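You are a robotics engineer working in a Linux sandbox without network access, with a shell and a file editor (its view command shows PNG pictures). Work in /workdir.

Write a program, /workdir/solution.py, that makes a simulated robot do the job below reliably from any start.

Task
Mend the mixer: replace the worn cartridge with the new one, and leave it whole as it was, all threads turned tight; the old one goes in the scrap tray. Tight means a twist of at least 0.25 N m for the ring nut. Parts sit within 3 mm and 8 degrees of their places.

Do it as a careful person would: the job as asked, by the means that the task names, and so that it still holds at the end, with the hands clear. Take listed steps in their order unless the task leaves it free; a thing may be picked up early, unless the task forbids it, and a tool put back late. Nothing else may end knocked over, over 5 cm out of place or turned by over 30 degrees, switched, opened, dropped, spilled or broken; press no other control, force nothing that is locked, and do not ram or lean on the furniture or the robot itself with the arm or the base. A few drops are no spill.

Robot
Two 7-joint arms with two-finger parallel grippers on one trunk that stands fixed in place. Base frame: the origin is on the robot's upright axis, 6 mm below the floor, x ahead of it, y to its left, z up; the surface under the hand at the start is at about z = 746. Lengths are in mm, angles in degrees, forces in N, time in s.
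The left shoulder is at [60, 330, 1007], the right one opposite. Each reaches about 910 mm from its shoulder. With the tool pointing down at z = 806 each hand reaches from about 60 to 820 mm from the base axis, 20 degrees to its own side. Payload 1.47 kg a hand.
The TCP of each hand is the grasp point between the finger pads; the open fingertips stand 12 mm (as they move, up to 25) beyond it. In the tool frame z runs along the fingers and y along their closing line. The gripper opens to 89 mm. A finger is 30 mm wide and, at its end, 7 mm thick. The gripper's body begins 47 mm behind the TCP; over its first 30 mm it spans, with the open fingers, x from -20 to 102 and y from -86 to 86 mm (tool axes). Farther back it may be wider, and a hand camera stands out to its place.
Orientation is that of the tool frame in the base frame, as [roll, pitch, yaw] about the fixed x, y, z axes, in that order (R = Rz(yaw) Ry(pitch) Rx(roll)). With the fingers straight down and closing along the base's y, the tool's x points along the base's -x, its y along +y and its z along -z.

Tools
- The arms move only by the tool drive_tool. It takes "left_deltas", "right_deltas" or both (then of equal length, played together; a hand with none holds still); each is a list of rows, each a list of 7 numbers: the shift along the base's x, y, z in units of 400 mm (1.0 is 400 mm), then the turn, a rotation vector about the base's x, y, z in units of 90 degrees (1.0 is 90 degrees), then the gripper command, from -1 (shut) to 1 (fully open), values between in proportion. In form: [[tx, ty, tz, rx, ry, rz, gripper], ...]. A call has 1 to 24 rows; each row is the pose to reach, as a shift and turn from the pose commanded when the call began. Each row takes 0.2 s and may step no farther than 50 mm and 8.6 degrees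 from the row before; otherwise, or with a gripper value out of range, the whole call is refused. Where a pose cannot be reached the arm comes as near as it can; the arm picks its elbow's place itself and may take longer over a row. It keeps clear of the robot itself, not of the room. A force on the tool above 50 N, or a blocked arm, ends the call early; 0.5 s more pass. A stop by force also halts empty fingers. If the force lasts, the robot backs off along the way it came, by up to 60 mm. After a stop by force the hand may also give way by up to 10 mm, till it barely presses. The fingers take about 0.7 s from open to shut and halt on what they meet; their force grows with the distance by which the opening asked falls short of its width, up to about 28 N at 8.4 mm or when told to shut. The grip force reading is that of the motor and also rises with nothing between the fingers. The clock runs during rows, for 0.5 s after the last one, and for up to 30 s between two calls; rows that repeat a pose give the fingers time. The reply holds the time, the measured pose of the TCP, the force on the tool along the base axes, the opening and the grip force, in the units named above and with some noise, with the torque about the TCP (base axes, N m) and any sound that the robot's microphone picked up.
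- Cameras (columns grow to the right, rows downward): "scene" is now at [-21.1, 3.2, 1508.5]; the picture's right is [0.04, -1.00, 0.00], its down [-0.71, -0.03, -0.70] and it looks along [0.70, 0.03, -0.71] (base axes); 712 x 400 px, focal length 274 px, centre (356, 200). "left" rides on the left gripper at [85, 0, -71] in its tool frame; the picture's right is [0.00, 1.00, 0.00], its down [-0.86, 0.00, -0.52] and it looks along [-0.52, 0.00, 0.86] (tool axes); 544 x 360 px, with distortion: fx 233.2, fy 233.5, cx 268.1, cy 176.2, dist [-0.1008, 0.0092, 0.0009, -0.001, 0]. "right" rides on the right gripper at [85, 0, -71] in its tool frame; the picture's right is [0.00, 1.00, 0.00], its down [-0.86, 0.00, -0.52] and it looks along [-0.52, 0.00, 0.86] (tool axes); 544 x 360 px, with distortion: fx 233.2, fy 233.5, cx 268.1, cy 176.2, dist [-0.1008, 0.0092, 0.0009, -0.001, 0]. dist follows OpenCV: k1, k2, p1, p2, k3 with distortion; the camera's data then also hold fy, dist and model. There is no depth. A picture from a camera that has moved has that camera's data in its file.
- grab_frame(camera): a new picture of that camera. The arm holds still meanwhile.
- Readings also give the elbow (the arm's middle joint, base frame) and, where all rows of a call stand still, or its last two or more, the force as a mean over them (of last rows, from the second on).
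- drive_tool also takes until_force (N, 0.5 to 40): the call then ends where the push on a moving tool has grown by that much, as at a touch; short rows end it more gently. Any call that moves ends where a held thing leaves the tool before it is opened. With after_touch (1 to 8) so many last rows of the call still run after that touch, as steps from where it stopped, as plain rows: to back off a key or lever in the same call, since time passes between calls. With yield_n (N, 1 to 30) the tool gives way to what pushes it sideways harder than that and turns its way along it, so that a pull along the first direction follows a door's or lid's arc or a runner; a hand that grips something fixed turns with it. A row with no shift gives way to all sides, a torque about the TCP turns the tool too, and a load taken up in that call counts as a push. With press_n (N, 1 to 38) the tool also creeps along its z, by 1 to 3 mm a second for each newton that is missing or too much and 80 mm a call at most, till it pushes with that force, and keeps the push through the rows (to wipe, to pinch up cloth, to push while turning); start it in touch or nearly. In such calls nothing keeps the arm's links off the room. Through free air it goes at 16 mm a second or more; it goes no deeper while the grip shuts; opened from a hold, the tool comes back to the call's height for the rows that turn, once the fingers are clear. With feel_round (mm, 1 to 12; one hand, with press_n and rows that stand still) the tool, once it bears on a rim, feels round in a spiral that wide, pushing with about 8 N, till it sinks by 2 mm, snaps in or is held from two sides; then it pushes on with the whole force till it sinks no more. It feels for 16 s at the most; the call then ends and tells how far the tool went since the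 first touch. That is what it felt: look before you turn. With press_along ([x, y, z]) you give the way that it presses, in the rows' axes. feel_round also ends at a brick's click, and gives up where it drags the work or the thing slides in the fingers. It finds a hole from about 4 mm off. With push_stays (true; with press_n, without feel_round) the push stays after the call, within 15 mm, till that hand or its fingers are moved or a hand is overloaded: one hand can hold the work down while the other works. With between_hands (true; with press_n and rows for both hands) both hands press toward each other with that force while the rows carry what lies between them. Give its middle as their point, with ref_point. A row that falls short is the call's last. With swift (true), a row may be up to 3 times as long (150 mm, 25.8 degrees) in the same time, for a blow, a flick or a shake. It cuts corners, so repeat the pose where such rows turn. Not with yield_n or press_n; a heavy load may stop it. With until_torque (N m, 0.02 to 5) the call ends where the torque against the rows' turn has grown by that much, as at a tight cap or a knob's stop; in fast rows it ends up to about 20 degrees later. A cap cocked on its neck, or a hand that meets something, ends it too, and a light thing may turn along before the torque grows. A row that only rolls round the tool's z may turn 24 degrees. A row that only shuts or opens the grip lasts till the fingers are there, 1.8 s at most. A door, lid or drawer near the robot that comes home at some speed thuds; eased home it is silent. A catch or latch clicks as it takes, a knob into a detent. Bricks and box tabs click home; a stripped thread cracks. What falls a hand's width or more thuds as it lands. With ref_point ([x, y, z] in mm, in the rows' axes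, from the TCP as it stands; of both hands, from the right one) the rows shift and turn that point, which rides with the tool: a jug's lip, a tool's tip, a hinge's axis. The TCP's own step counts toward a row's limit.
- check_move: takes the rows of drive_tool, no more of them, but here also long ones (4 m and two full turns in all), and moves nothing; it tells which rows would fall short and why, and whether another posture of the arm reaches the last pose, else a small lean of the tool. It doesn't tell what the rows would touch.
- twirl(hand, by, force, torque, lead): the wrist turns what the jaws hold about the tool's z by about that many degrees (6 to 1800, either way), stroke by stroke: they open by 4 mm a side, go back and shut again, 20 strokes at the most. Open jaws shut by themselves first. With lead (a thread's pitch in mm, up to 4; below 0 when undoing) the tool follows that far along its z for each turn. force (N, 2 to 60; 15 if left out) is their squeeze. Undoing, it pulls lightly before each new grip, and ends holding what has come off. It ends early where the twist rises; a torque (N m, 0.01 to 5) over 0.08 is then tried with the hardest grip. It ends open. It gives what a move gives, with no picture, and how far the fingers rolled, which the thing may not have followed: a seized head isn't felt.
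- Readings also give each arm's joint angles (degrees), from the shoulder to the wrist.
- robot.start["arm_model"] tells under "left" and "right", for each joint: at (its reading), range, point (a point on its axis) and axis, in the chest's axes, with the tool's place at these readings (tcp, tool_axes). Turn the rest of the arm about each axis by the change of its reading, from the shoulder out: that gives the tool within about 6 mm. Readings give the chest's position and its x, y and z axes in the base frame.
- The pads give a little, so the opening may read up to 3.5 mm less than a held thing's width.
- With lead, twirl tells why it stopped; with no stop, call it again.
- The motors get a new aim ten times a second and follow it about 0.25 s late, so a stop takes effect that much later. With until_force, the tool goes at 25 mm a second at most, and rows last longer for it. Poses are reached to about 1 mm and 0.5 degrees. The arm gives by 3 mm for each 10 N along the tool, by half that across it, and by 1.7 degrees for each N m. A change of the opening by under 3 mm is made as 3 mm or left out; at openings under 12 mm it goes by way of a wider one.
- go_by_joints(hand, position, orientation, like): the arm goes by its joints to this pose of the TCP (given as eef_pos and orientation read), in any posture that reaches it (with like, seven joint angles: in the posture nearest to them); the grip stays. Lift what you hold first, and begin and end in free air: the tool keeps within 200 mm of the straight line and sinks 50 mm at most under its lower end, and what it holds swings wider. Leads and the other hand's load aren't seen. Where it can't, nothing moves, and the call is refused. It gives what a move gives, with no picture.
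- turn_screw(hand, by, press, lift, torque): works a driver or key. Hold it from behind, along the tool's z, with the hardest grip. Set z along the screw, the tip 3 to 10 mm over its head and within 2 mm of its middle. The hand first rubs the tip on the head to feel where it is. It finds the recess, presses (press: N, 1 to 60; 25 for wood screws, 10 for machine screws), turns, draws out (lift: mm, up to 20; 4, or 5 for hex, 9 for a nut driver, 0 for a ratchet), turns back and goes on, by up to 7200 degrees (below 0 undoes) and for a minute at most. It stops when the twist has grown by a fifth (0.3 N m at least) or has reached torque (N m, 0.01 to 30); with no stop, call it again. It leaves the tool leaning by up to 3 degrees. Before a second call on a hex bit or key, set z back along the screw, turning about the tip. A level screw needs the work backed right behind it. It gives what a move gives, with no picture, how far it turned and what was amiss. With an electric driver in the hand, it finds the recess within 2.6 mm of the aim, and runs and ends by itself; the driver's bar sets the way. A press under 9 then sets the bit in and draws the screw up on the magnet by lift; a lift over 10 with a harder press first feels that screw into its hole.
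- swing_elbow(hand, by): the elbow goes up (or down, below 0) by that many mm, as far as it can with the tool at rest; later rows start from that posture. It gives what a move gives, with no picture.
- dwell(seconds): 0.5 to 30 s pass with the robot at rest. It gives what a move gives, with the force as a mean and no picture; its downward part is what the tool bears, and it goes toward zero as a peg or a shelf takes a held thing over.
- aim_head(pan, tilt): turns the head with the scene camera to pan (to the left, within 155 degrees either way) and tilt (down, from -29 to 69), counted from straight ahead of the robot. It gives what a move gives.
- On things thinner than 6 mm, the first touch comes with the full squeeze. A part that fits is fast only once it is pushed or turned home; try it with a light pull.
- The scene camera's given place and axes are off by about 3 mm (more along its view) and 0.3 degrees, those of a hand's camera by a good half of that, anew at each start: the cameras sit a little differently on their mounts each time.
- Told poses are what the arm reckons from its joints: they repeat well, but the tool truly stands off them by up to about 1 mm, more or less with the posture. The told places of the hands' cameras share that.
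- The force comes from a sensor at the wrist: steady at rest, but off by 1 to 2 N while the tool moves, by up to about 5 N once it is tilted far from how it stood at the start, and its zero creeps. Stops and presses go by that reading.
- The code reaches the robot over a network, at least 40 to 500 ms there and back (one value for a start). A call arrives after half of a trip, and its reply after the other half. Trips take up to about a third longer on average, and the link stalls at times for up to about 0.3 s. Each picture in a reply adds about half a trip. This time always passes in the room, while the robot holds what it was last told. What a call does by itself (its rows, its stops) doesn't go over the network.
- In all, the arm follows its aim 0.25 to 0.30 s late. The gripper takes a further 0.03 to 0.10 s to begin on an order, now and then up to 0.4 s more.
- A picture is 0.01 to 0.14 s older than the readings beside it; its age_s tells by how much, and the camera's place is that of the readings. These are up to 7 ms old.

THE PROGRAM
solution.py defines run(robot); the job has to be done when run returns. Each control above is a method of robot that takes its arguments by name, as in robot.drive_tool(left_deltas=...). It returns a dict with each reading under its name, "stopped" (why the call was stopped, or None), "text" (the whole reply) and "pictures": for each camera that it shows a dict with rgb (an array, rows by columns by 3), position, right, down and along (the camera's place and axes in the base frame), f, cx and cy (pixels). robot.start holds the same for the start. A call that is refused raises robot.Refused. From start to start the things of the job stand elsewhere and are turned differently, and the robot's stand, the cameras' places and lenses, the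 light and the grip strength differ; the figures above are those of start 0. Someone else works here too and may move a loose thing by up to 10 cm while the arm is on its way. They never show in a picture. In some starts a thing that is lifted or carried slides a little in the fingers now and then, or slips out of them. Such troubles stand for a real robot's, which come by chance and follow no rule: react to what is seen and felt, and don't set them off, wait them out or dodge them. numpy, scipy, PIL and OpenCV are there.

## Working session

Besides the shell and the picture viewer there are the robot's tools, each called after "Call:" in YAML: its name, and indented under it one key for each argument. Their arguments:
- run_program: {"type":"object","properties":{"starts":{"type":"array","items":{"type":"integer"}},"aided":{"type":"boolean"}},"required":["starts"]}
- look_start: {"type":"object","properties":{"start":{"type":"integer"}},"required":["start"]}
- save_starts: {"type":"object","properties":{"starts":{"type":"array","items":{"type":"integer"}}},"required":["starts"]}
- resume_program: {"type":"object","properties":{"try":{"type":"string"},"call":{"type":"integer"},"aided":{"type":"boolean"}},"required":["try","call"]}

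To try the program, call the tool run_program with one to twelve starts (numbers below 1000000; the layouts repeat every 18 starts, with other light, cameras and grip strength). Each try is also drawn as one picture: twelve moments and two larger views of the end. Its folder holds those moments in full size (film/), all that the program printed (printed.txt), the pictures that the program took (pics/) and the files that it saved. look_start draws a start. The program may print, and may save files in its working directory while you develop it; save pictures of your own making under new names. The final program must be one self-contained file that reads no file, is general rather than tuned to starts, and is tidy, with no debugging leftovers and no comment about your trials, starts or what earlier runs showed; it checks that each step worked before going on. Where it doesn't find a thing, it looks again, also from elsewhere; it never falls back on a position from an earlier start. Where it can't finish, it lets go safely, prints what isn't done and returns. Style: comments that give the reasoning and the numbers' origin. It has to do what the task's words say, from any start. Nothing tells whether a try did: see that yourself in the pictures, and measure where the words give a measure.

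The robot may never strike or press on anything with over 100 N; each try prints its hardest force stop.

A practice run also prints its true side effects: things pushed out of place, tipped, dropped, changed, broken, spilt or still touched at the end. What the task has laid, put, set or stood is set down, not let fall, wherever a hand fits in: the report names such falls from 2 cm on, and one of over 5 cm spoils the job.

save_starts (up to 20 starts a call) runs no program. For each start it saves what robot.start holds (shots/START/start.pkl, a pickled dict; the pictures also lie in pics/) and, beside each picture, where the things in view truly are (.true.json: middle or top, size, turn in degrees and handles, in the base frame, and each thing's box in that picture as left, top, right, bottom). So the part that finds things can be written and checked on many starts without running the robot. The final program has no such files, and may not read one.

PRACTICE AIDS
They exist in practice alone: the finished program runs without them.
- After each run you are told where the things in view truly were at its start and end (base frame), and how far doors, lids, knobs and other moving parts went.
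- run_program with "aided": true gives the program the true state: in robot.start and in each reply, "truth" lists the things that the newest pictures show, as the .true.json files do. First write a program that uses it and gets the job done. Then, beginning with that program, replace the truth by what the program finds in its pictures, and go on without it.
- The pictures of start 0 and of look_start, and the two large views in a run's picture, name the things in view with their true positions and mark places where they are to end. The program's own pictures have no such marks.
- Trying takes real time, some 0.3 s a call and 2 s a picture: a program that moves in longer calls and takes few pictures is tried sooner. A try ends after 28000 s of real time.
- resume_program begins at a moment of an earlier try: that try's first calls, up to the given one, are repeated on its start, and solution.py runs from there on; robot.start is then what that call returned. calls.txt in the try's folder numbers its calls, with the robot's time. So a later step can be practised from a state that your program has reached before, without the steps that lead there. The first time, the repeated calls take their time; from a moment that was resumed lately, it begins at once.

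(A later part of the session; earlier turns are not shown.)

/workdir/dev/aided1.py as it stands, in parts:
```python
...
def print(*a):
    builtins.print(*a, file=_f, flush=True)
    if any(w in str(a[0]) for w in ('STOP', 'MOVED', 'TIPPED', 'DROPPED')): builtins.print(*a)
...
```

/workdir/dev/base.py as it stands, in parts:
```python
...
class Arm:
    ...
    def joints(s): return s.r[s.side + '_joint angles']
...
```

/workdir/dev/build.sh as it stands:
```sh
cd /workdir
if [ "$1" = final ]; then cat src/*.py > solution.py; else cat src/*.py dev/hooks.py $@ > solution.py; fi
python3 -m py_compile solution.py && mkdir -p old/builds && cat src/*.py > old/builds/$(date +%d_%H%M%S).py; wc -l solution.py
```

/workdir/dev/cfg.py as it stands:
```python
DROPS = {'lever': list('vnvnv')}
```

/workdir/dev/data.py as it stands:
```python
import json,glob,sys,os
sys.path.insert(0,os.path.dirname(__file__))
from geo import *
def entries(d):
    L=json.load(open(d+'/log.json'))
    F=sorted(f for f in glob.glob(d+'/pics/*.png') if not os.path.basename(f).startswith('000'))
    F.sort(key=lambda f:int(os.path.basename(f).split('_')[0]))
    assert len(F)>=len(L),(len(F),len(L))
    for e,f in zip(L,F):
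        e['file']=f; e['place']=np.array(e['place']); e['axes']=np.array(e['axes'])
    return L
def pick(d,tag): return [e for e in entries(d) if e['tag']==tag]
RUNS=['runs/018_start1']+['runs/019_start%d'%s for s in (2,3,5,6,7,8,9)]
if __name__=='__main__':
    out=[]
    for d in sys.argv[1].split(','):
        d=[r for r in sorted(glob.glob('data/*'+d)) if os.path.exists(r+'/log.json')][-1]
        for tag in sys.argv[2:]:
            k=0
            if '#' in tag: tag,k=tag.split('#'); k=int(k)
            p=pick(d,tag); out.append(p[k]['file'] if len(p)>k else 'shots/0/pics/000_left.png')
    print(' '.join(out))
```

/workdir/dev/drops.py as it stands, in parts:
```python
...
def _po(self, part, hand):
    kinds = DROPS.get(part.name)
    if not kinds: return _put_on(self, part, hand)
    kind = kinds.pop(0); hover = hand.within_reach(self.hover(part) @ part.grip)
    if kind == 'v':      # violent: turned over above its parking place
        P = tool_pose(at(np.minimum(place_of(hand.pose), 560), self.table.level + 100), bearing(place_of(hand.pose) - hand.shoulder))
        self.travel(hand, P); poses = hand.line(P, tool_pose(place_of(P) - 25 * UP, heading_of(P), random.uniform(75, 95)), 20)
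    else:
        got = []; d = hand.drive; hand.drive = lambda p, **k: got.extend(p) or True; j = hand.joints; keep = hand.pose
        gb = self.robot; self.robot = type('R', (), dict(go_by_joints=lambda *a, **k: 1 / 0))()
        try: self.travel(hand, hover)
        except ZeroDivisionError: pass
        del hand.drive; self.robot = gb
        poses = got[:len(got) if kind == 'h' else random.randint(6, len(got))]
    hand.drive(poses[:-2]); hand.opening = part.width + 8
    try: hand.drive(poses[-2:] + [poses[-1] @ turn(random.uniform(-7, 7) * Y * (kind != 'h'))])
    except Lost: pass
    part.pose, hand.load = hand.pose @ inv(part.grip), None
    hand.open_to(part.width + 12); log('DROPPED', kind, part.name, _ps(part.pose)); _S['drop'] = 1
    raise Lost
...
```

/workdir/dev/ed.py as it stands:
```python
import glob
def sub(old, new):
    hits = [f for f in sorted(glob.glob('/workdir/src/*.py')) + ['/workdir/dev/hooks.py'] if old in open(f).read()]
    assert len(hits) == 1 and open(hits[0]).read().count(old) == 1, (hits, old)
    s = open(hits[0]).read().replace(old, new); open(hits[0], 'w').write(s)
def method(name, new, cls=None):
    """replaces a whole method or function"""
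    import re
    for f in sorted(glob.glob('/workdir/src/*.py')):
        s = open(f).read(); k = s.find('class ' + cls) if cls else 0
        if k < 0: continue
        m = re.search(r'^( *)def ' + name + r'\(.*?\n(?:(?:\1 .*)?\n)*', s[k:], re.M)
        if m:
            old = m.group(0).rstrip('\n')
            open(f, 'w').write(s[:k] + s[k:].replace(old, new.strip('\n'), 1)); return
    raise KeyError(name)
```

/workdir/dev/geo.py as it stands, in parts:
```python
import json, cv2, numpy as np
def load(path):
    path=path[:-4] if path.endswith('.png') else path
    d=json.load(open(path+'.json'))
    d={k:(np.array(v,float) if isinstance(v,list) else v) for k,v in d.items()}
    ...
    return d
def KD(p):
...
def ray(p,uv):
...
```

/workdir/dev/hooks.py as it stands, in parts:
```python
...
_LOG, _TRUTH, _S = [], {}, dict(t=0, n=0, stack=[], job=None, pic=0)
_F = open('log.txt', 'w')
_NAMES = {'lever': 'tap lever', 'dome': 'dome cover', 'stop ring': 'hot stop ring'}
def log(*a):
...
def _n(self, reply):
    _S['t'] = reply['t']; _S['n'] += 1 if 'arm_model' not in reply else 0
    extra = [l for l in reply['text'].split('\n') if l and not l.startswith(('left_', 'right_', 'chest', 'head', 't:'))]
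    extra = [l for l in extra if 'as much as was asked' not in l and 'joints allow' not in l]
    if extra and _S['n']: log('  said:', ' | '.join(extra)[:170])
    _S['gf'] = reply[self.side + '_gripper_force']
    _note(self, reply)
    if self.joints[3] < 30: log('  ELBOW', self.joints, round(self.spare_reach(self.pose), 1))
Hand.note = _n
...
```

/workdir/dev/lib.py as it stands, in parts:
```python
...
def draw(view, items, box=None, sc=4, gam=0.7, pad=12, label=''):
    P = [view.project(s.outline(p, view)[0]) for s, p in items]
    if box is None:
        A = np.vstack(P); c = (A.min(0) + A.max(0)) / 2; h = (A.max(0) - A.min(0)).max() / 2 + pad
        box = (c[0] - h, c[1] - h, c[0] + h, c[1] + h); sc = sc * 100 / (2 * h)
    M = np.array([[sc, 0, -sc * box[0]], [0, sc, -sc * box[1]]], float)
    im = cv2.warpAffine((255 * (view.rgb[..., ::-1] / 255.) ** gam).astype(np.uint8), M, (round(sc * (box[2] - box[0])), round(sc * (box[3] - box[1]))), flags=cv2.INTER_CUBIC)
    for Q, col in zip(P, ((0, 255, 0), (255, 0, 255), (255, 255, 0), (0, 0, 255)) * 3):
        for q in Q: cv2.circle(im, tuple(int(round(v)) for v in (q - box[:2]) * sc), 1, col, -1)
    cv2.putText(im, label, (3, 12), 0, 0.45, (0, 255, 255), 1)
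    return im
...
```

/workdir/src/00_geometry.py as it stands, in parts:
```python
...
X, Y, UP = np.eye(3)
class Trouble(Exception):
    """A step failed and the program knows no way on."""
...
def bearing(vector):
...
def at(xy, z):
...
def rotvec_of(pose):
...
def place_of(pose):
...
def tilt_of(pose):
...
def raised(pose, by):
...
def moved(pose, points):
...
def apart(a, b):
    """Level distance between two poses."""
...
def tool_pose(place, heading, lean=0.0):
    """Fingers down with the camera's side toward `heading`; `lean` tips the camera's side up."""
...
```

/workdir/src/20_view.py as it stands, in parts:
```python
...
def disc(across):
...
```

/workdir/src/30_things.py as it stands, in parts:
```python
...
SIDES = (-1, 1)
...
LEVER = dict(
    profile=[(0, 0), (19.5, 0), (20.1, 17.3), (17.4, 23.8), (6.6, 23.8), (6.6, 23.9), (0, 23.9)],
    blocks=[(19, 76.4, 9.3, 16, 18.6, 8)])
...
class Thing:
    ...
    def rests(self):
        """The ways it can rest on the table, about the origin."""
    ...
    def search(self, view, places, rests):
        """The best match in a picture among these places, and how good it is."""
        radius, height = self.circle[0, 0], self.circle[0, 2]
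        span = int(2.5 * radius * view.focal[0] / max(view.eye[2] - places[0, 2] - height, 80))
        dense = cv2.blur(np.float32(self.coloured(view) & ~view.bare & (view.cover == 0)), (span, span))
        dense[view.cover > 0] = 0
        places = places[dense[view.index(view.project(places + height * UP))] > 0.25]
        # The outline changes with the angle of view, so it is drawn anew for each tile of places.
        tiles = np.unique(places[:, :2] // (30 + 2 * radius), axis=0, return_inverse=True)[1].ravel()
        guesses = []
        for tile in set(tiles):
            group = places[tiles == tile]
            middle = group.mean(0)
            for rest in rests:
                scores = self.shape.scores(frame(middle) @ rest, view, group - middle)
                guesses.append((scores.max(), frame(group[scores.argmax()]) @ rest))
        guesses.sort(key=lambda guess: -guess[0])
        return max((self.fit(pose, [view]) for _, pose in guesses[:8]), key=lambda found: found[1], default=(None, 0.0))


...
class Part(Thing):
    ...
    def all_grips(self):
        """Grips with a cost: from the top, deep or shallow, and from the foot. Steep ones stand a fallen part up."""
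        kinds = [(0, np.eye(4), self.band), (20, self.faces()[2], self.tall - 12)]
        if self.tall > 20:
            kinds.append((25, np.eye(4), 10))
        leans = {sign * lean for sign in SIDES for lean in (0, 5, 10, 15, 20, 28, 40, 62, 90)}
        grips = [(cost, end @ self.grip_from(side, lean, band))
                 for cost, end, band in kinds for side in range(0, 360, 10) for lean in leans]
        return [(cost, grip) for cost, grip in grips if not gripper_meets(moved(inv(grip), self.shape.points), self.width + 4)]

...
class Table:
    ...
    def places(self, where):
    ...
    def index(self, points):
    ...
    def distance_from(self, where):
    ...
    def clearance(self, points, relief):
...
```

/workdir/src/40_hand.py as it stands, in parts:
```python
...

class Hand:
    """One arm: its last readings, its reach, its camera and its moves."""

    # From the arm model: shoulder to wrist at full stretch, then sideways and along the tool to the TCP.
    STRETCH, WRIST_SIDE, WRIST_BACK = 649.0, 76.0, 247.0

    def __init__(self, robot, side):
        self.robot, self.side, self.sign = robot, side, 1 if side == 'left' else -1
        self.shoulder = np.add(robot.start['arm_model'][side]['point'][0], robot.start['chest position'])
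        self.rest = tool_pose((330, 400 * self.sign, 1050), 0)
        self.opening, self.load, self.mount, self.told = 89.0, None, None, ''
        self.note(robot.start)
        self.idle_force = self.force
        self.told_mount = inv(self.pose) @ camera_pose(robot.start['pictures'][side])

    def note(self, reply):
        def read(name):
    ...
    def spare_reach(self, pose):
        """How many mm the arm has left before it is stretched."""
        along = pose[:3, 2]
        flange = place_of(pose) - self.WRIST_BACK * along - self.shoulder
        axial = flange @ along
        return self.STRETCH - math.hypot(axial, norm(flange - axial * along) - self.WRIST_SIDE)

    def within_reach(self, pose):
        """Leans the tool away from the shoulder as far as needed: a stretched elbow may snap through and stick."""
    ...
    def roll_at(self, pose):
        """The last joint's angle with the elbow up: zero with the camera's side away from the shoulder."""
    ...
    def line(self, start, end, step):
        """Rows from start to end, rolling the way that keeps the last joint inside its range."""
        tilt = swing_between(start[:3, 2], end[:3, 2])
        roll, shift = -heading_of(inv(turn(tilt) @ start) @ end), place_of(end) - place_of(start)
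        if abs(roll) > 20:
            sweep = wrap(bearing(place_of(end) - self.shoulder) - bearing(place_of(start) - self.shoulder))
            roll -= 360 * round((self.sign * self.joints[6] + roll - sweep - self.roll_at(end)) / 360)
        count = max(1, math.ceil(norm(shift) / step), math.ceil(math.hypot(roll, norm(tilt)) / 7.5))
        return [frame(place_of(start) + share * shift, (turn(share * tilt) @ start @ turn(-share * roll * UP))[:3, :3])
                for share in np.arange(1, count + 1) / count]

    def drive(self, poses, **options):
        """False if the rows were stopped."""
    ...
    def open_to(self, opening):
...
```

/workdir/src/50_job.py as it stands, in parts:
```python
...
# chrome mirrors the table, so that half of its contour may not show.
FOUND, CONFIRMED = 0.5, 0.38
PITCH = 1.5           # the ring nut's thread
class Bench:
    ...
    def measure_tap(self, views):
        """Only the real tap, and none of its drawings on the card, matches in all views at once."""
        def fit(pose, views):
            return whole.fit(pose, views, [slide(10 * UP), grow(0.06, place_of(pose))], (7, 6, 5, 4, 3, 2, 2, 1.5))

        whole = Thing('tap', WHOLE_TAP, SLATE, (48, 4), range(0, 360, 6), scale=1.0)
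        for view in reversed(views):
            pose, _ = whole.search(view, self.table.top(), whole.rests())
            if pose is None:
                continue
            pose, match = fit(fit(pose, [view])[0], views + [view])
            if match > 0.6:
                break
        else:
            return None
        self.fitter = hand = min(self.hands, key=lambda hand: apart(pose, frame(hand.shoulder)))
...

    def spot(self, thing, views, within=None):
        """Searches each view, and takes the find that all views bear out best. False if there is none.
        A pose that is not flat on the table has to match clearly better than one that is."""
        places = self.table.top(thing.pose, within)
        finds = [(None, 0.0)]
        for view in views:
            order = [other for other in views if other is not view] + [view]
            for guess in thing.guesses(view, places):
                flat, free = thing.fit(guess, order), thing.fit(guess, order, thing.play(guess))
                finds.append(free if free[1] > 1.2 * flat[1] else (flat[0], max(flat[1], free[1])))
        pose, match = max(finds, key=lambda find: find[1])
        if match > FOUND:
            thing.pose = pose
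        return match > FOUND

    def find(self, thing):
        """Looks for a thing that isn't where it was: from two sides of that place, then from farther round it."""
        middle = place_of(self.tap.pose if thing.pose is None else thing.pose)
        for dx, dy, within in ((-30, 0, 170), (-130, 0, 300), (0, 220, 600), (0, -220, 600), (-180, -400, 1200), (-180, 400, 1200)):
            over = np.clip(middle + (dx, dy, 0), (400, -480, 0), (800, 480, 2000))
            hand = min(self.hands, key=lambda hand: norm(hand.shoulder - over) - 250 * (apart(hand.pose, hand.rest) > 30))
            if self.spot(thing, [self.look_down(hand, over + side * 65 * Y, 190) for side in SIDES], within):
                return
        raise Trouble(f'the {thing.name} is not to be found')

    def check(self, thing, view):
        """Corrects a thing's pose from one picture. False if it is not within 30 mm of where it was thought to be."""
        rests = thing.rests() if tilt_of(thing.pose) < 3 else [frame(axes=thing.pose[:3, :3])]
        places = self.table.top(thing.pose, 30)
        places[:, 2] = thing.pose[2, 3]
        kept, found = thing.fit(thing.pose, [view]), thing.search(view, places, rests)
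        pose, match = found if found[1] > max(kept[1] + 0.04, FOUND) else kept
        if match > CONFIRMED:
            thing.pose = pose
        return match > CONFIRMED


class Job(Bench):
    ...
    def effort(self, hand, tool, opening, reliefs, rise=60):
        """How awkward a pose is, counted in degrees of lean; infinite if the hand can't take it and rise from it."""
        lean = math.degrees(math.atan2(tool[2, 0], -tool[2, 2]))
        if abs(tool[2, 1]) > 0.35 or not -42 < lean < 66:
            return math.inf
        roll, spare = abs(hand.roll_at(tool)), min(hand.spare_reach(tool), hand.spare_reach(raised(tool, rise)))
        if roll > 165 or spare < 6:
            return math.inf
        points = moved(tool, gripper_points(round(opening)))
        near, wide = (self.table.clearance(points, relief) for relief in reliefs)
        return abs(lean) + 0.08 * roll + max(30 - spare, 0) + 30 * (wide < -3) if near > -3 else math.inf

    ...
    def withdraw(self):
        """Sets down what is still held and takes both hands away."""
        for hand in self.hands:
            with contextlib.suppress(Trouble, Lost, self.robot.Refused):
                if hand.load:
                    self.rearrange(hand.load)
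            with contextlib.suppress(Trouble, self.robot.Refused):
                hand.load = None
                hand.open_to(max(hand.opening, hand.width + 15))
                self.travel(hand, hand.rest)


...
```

View /workdir/pics/m.png

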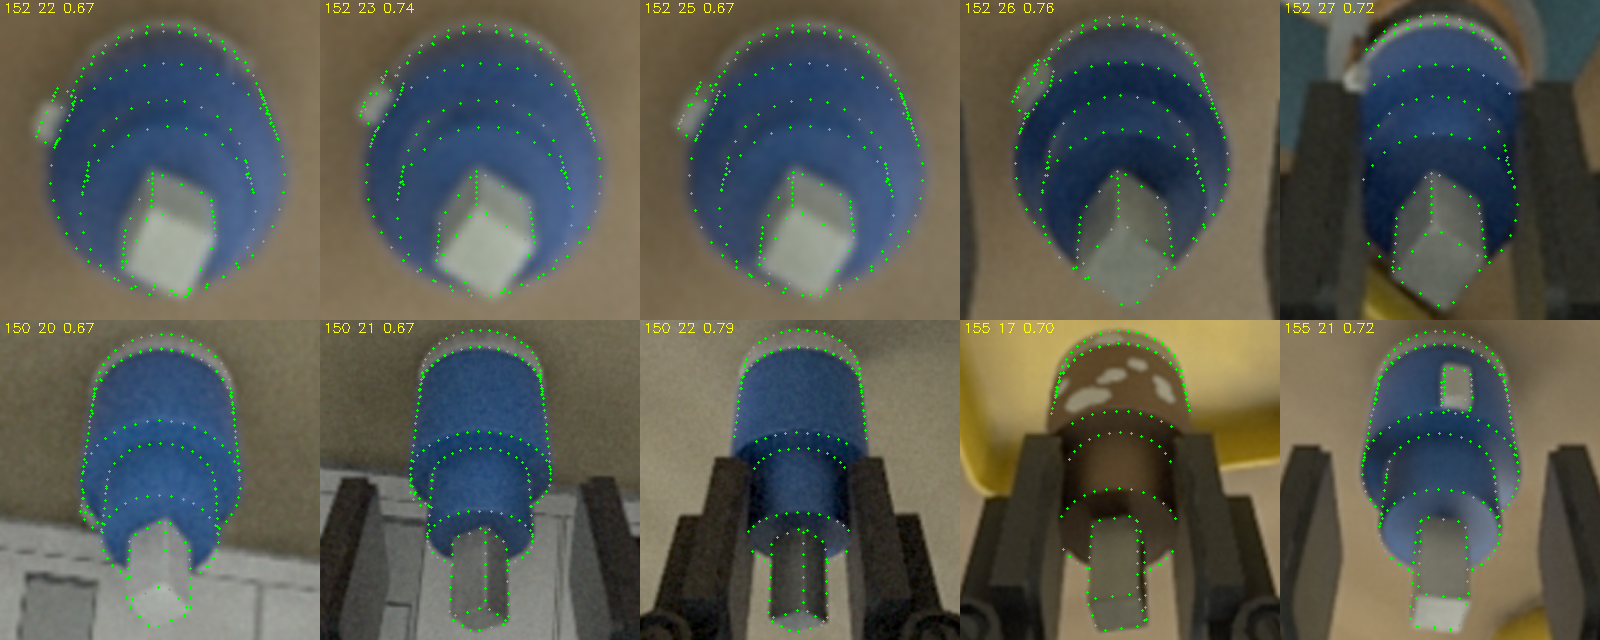

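```bash
cd /workdir && sed -i 's/^    if box is None:/    if box is None and not len(np.vstack(P)): box, sc = (0, 0, 544, 360), sc * 100 \/ 544\n    if box is None:/' dev/lib.py && rm pics/m.png; python3 dev/t12.py lever 029_start156:9,10,11 029_start157:17,18,19,20,21 2>&1 | tail -9 | cut -c1-220; grep -A12 "c134 p27" runs/029_start157/log.txt | cut -c1-260 | sed 's/  */ /g' | tail -13; sed -n 130,137p runs/029_start157/calls.txt | cut -c1-200
```

```text
9 {'name': 'tap lever', 'centre': [484.0, 439.0, 758.0], 'size': [42.0, 103.0, 30.0], 'yaw': -180.0, 'tilt': 0, 'foot_top_z': [743.0, 772.0]} [  0.     0.     1.   744.17]
10 {'name': 'tap lever', 'centre': [484.0, 439.0, 758.0], 'size': [42.0, 103.0, 30.0], 'yaw': -180.0, 'tilt': 0, 'foot_top_z': [743.0, 772.0]} [  0.     0.     1.   744.17]
11 {'name': 'tap lever', 'centre': [484.0, 439.0, 758.0], 'size': [42.0, 103.0, 30.0], 'yaw': -180.0, 'tilt': 0, 'foot_top_z': [743.0, 772.0]} [ -0.     0.     1.   744.17]
17 {'name': 'tap lever', 'centre': [636.0, 301.0, 753.0], 'size': [42.0, 102.0, 30.0], 'yaw': -102.0, 'tilt': 177, 'foot_top_z': [736.0, 770.0]} [  0.05  -0.01  -1.   766.84]
18 {'name': 'tap lever', 'centre': [636.0, 301.0, 753.0], 'size': [42.0, 102.0, 30.0], 'yaw': -102.0, 'tilt': 177, 'foot_top_z': [736.0, 770.0]} [  0.06   0.01  -1.   766.84]
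19 {'name': 'tap lever', 'centre': [636.0, 301.0, 753.0], 'size': [42.0, 102.0, 30.0], 'yaw': -102.0, 'tilt': 177, 'foot_top_z': [736.0, 770.0]} [  0.06   0.05  -1.   766.78]
20 {'name': 'tap lever', 'centre': [636.0, 301.0, 753.0], 'size': [42.0, 102.0, 30.0], 'yaw': -102.0, 'tilt': 177, 'foot_top_z': [736.0, 770.0]} [  0.03   0.02  -1.   766.8 ]
21 {'name': 'tap lever', 'centre': [404.0, -13.0, 946.0], 'size': [42.0, 102.0, 30.0], 'yaw': -179.0, 'tilt': 88, 'foot_top_z': [901.0, 992.0]} [ -0.16   0.99   0.05 950.09]
 313 c134 p27 plan lever left cost 5 side 150 lean 0 -> [706.5 195.8 860.4] h-176.6 t0.0 
 323 c135 p27 said: left hand out of reach, approached as far as the arm can: row 9 (row 9: joint 6, 7 at its end (1 is at the shoulder); short by 4.0 mm and 1.0 degrees) | hardest press of 
 325 c136 p27 said: hardest press of base, trunk or arm so far: 45 N | stops so far: 4, the hardest at 68 N | stopped (left hand): the force on the tool passed its limit at 68 N (the reading
 326 c137 p27 said: hardest press of base, trunk or arm so far: 45 N | stops so far: 4, the hardest at 68 N
 326 c138 p28 check lever True m0.92 [518. 124.8 741.4] h-130.9 t0.0 ERR [0.9 1.7 0.9] yaw -0.9 truetilt 0 
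 329 c139 p28 said: hardest press of base, trunk or arm so far: 45 N | stops so far: 4, the hardest at 68 N
 330 c140 p28 said: hardest press of base, trunk or arm so far: 45 N | stops so far: 4, the hardest at 68 N
 331 c141 p28 said: hardest press of base, trunk or arm so far: 45 N | stops so far: 4, the hardest at 68 N
 332 c142 p28 said: hardest press of base, trunk or arm so far: 45 N | stops so far: 4, the hardest at 68 N
 333 c143 p28 said: left hand out of reach, approached as far as the arm can: row 1 (row 1: joint 6, 7 at its end (1 is at the shoulder); short by 5.0 mm and 1.0 degrees) | hardest press of 
 335 c144 p28 said: hardest press of base, trunk or arm so far: 45 N | stops so far: 4, the hardest at 68 N
 335 c144 p28 sink False 
 335 c145 p29 check lever True m0.79 [517.5 124. 741.4] h-131.0 t0.0 ERR [0.3 1. 0.9] yaw -1.0 truetilt 0 
130 308.3 s drive_tool
131 309.6 s drive_tool
132 309.8 s grab_frame
133 312.6 s drive_tool
134 312.7 s grab_frame
135 323.0 s drive_tool
136 325.1 s go_by_joints
137 326.4 s drive_tool
```

View /workdir/pics/m.png

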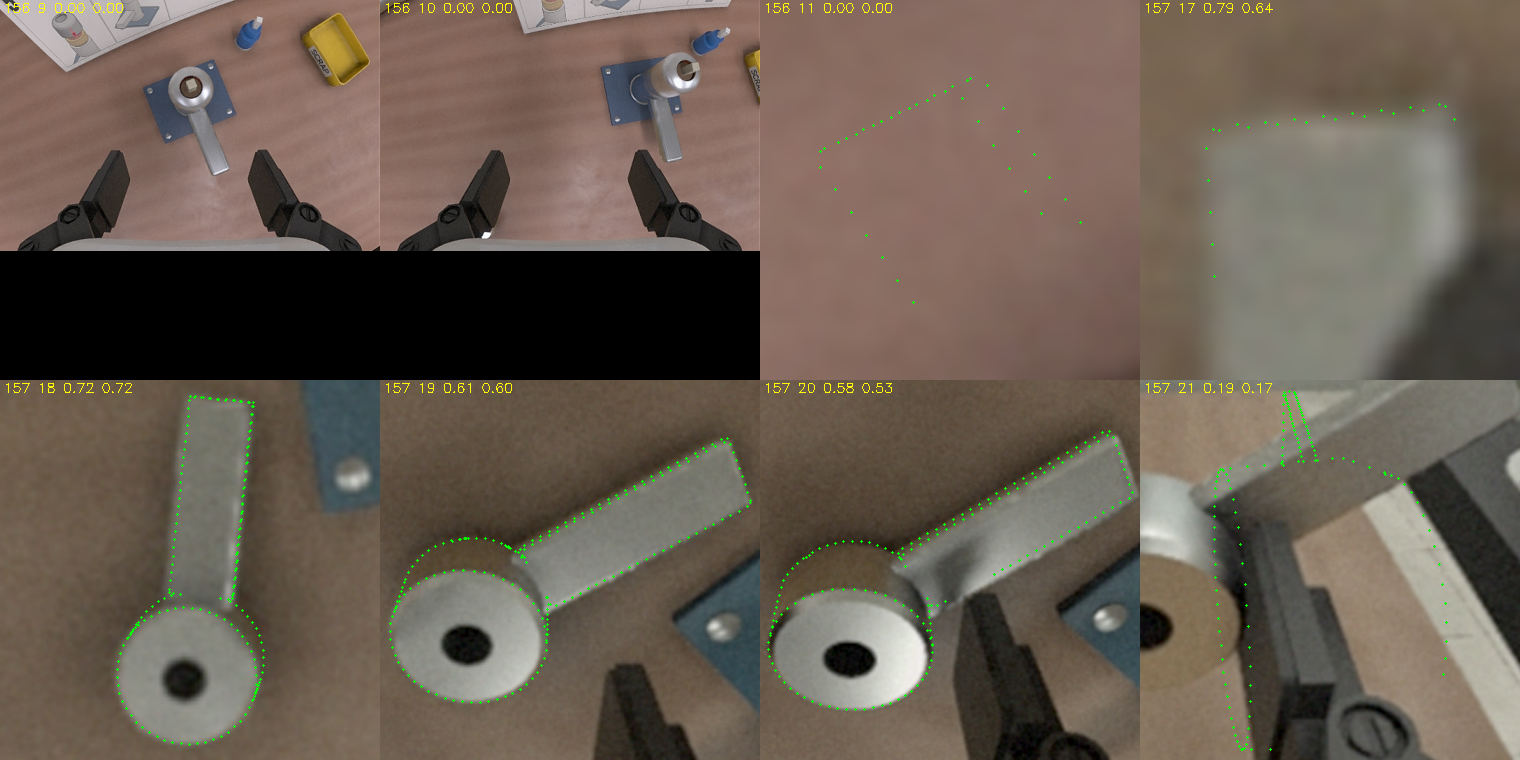

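View /workdir/runs/029_start157/film.png

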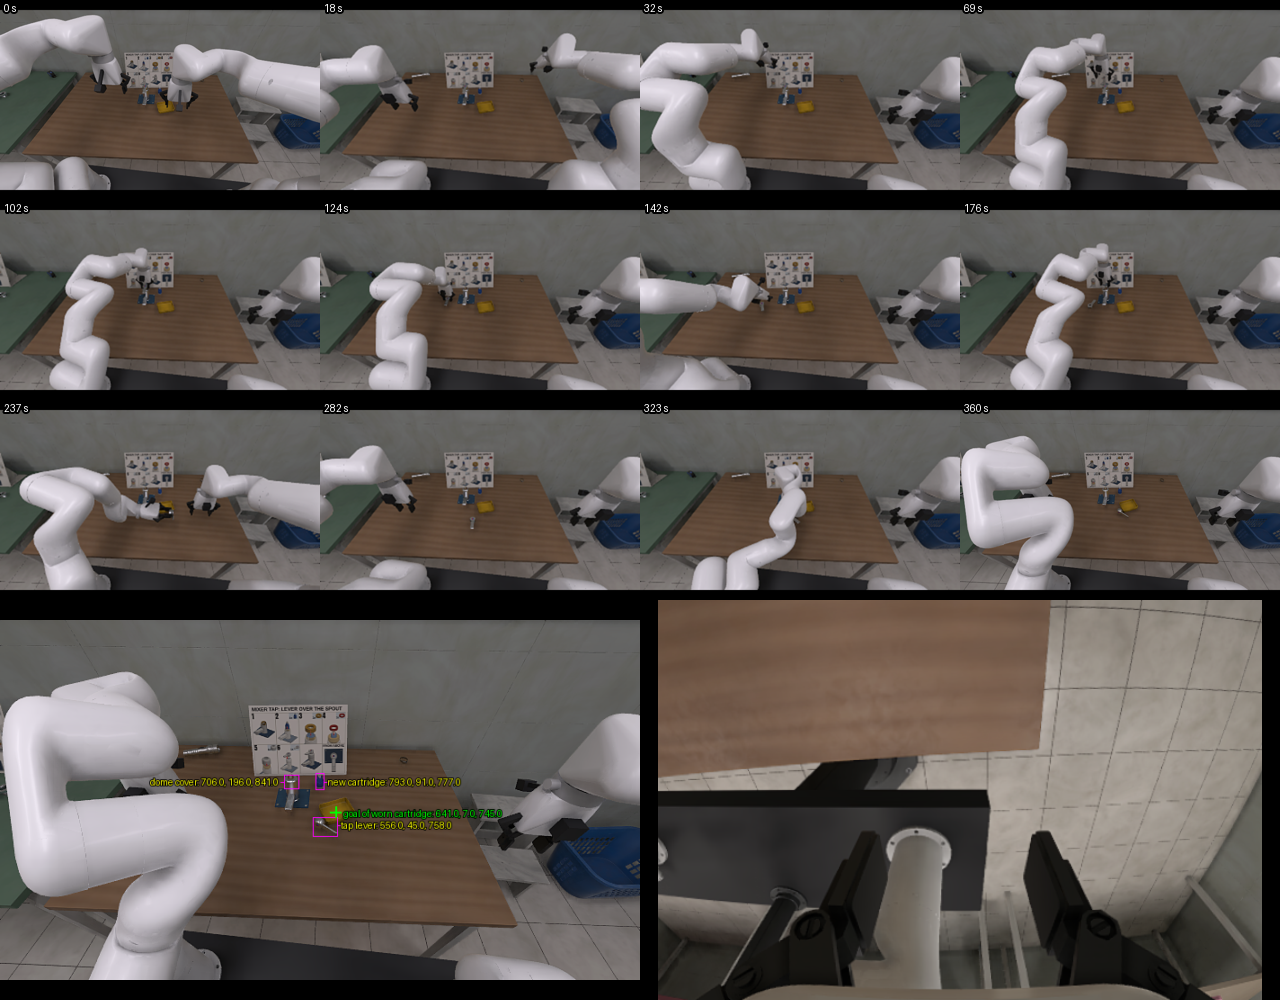

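```bash
cd /workdir && python3 - <<'E'
import sys; sys.path.insert(0,'/workdir/dev')
from ed import *
sub("profile=[(0, 0), (19.5, 0), (20.1, 17.3),","profile=[(0, 0.1), (6.3, 0.1), (6.3, 0), (19.5, 0), (20.1, 17.3),")
sub("self.tall - 12)]","self.tall - 11)]")
sub("FOUND, CONFIRMED = 0.5, 0.38","FOUND, CONFIRMED = 0.5, 0.4")
sub("free[1] > 1.2 * flat[1]","free[1] > 1.15 * flat[1]")
method('roll_at','''
    def wrist(self, pose):
        """With the elbow up: the wrist's place, how far it is bent and to which side, and the last joint's angle."""
        along = pose[:3, 2]
        flange = wrist = place_of(pose) - self.WRIST_BACK * along - self.shoulder
        for _ in range(3):
            span = min(norm(wrist), self.UPPER_ARM + self.FOREARM - 1)
            pitch = (math.asin(wrist[2] / norm(wrist)) - math.radians(self.CRANK)
                     - math.acos((span ** 2 + self.FOREARM ** 2 - self.UPPER_ARM ** 2) / (2 * span * self.FOREARM)))
            outward = at(wrist, 0) / norm(wrist[:2])
            forearm = math.cos(pitch) * outward + math.sin(pitch) * UP
            link = forearm - (forearm @ along) * along
            wrist = flange - self.WRIST_SIDE * link / norm(link)
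        bend = (along @ (math.sin(pitch) * outward - math.cos(pitch) * UP), outward[0] * along[1] - outward[1] * along[0])
        return Wrist(wrist + self.shoulder, math.degrees(math.acos(forearm @ along)), bearing(bend), bearing(link @ pose[:3, :2]))

    def twisted(self):
        """Whether the elbow has snapped through or the wrist has flipped, so that planned poses are out of reach."""
        return self.joints[3] < 24 or abs(self.sign * self.joints[6] - self.wrist(self.pose).roll) > 80
''')
sub('''    # From the arm model: shoulder to wrist at full stretch, then sideways and along the tool to the TCP.
    STRETCH, WRIST_SIDE, WRIST_BACK = 649.0, 76.0, 247.0
''','''    # From the arm model: the two long links, the angle at which the forearm's axis is cranked off its link, and the
    # way from the wrist sideways and then along the tool to the TCP.
    UPPER_ARM, FOREARM, CRANK, WRIST_SIDE, WRIST_BACK = 297.7, 351.2, 12.7, 76.0, 247.0
''')
sub("return self.STRETCH - math.hypot","return self.UPPER_ARM + self.FOREARM - math.hypot")
sub('''class Hand:''','''Wrist = collections.namedtuple('Wrist', 'place bend side roll')


class Hand:''')
sub("- sweep - self.roll_at(end)) / 360)","- sweep - self.wrist(end).roll) / 360)")
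sub('''        roll, spare = abs(hand.roll_at(tool)), min(hand.spare_reach(tool), hand.spare_reach(raised(tool, rise)))
        if roll > 165 or spare < 6:
            return math.inf
''','''        wrist, spare = hand.wrist(tool), min(hand.spare_reach(tool), hand.spare_reach(raised(tool, rise)))
        if abs(wrist.roll) > 165 or wrist.bend < 12 or abs(wrist.side) > 110 or spare < 6:  # a straight wrist flips
            return math.inf
''')
sub("0.08 * roll + max(30 - spare, 0) + 30 * (wide < -3) if near > -3 else math.inf","""0.08 * abs(wrist.roll) + max(30 - spare, 25 - wrist.bend, 0) + 30 * (wide < -3)""")
sub('''        return abs(lean) + 0.08''','''        if near < -3:
            return math.inf
        return abs(lean) + 0.08''')
sub("Wrist = collections.namedtuple('Wrist', 'place bend side roll')","Wrist = collections.namedtuple('Wrist', 'bend side roll')")
sub("Wrist(wrist + self.shoulder, math","Wrist(math")
sub("With the elbow up: the wrist's place, how far it is bent and to which side,","With the elbow up: how far the wrist is bent and to which side,")
method('travel','''
    def route(self, hand, goal, margin):
        """Rows up, across and down. Things that are not on the map are taken to be no taller than a cartridge."""
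        poses = hand.line(hand.pose, goal, 15)
        if apart(hand.pose, goal) > 12 or norm(rotvec_of(goal @ inv(hand.pose))) > 12:
            relief, points = np.maximum(cv2.dilate(self.table.relief([hand.load]), disc(7)), 70), hand.points()
            level = max(pose[2, 3] + margin - self.table.clearance(moved(pose, points), relief) for pose in [hand.pose] + poses)
            stops = [hand.pose, *(hand.within_reach(raised(end, max(level - end[2, 3], 0))) for end in (hand.pose, goal)), goal]
            poses = [pose for start, end in zip(stops, stops[1:]) for pose in hand.line(start, end, 20 if hand.load else 40) + [end]]
        return poses + [goal]

    def travel(self, hand, goal, opening=None):
        """Goes to a pose in free air, once the other arm has made way; if that fails, higher up and by way of the rest
        pose. The fingers change their opening only at the goal, since they may start beside something."""
        for other in self.hands:
            if other is not hand and apart(other.pose, other.rest) > 30 and not other.load:
                self.retire(other)
        for margin in (9, 40, 90):
            if hand.drive(self.route(hand, goal, margin)) and norm(place_of(hand.pose) - place_of(goal)) < 6 and not hand.twisted():
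                break
            self.retire(hand)
        else:
            raise Trouble(f'the {hand.side} hand does not get to {place_of(goal).round()}')
        if opening is not None and abs(hand.width - opening) > 1:
            hand.open_to(opening)

    def retire(self, hand):
        """Takes the hand to its rest pose, where there is room to bring the arm back into its first posture."""
        if not any(hand.drive(self.route(hand, hand.rest, margin)) for margin in (25, 60, 120)):
            raise Trouble(f'the {hand.side} arm is held up: {hand.stopped}')
        if hand.rest_joints is None:
            hand.rest_joints = hand.joints
        elif np.abs(hand.joints - hand.rest_joints).max() > 40:
            angles = Rotation.from_matrix(hand.rest[:3, :3]).as_euler('xyz', degrees=True)
            hand.note(self.robot.go_by_joints(hand=hand.side, position=place_of(hand.rest).tolist(),
                                              orientation=angles.tolist(), like=hand.rest_joints.tolist()))
''')
sub("        self.opening, self.load, self.mount, self.told = 89.0, None, None, ''","        self.opening, self.told = 89.0, ''\n        self.load = self.mount = self.rest_joints = None")
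sub("                self.travel(hand, hand.rest)","                self.retire(hand)")
method('top','''
    def top(self, unseen):
        """The places where something may stand: known ones, and those up to `unseen` mm from them."""
        return self.places(self.distance_from(self.known) < unseen)
''')
sub("self.table.top(), whole.rests())","self.table.top(100), whole.rests())")
sub("def spot(self, thing, views, within=None):","def spot(self, thing, views):")
sub("        places = self.table.top(thing.pose, within)\n","        places = self.table.top(12 if thing in self.table.things else 70)    # till it is entered, it hides its own place\n")
sub('''        places = self.table.top(thing.pose, 30)
        places[:, 2] = thing.pose[2, 3]
''','''        places = place_of(thing.pose) + [(x, y, 0) for x in range(-30, 31, 2) for y in range(-30, 31, 2)]
''')
sub('''        for dx, dy, within in ((-30, 0, 170), (-130, 0, 300), (0, 220, 600), (0, -220, 600), (-180, -400, 1200), (-180, 400, 1200)):
''','''        for dx, dy in ((-40, 0), (-170, 0), (-130, 260), (-130, -260), (60, 260), (60, -260), (-130, -560), (-130, 560)):
''')
sub("for side in SIDES], within):","for side in SIDES]):")
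sub("tiles = np.unique(places[:, :2] // (30 + 2 * radius)","tiles = np.unique((places - places[:1])[:, :2] // (40 + 2 * radius)")
sub("    if self.joints[3] < 30:","""    w = self.wrist(self.pose); print(_S['n'], self.side, *place_of(self.pose).round(), round(180 - tilt_of(self.pose)), '|', *self.joints.round(), '|', *np.round([w.side, w.bend, w.roll * self.sign, self.spare_reach(self.pose)]), file=_J, flush=True)
    if self.joints[3] < 30:""")
sub("_F = open('log.txt', 'w')","_F, _J = open('log.txt', 'w'), open('log.joints', 'w')")
sub("and 'joints allow' not in l]","and 'joints allow' not in l and 'so far' not in l]")
s=open('/workdir/dev/drops.py').read()
a=s.index("        P = tool_pose"); b=s.index("    hand.drive(poses[:-2])")
s=s[:a]+'''        P = tool_pose(at(np.clip(place_of(hand.pose), (470, -100, 0), (520, 300, 2000)), self.table.level + 100), -90)
        self.travel(hand, P); poses = hand.line(P, tool_pose(place_of(P), -90, random.uniform(75, 90)), 20)
    else:
        got = self.route(hand, hover, 9); poses = got[:len(got) if kind == 'h' else random.randint(6, len(got) - 4)]
'''+s[b:]
open('/workdir/dev/drops.py','w').write(s)
E
echo "DROPS = {'lever': list('nvnnh'), 'dome': list('nvnh')}" > dev/cfg.py; sh dev/build.sh dev/drops.py dev/cfg.py
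```

```text
1445 solution.py
```

Call:
run_program:
  starts: [156,157,158]
  aided: true

```text
start 156: the program ran to its end; ended at 506 s after 226 calls; force stops 0; side effects: none; picture: runs/030_start156/film.png
truly, at the start (base frame, mm): new cartridge middle [745.0, -64.0, 779.0], turned 55.0 degrees; dome cover middle [678.0, 74.0, 844.0], turned -90.0 degrees; tap lever middle [648.0, 74.0, 877.0], turned -90.0 degrees; scrap top [665.0, -234.0, 747.0], turned -169.0 degrees
truly, at the end (base frame, mm): new cartridge middle [747.0, -64.0, 779.0], turned 56.0 degrees; hot stop ring middle [678.0, 74.0, 850.0], turned -90.0 degrees; ring nut middle [678.0, 74.0, 839.0], turned -90.0 degrees; dome cover middle [805.0, -123.0, 769.0], turned 63.0 degrees; tap lever middle [640.0, 228.0, 758.0], turned -90.0 degrees; worn cartridge middle [677.0, 74.0, 841.0], turned -90.0 degrees; scrap top [665.0, -234.0, 747.0], turned -169.0 degrees
Stopped: no hand can get at the dome. Not done: dome to the tap; lever to the tap.

start 157: the program ran to its end; ended at 1201 s after 570 calls; force stops 0; side effects: none; picture: runs/030_start157/film.png
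truly, at the start (base frame, mm): new cartridge middle [793.0, 91.0, 777.0], turned 104.0 degrees; dome cover middle [706.0, 196.0, 841.0], turned -86.0 degrees; tap lever middle [676.0, 194.0, 875.0], turned -86.0 degrees; scrap top [624.0, 29.0, 745.0], turned 108.0 degrees; scrap tray middle [624.0, 29.0, 754.0], turned 108.0 degrees
truly, at the end (base frame, mm): new cartridge middle [793.0, 91.0, 777.0], turned 104.0 degrees; dome cover middle [706.0, 196.0, 841.0], turned 108.0 degrees; tap lever middle [676.0, 194.0, 875.0], turned -86.0 degrees; scrap top [612.0, -22.0, 745.0], turned 96.0 degrees

start 158: the program ran to its end; ended at 825 s after 380 calls; force stops 0; side effects: none; picture: runs/030_start158/film.png
truly, at the start (base frame, mm): new cartridge middle [652.0, -27.0, 766.0], turned 163.0 degrees; dome cover middle [719.0, 103.0, 826.0], turned -83.0 degrees; tap lever middle [691.0, 100.0, 857.0], turned -83.0 degrees; scrap top [889.0, -162.0, 735.0], turned -110.0 degrees
truly, at the end (base frame, mm): new cartridge middle [654.0, -30.0, 766.0], turned 164.0 degrees; hot stop ring middle [719.0, 103.0, 832.0], turned -83.0 degrees; dome cover middle [719.0, 103.0, 826.0], turned -19.0 degrees; tap lever middle [536.0, 213.0, 743.0], turned 7.0 degrees; worn cartridge middle [718.0, 103.0, 824.0], turned -83.0 degrees; scrap top [889.0, -162.0, 735.0], turned -110.0 degrees
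Stopped: no hand can get at the lever. Not done: lever to the tap.
```

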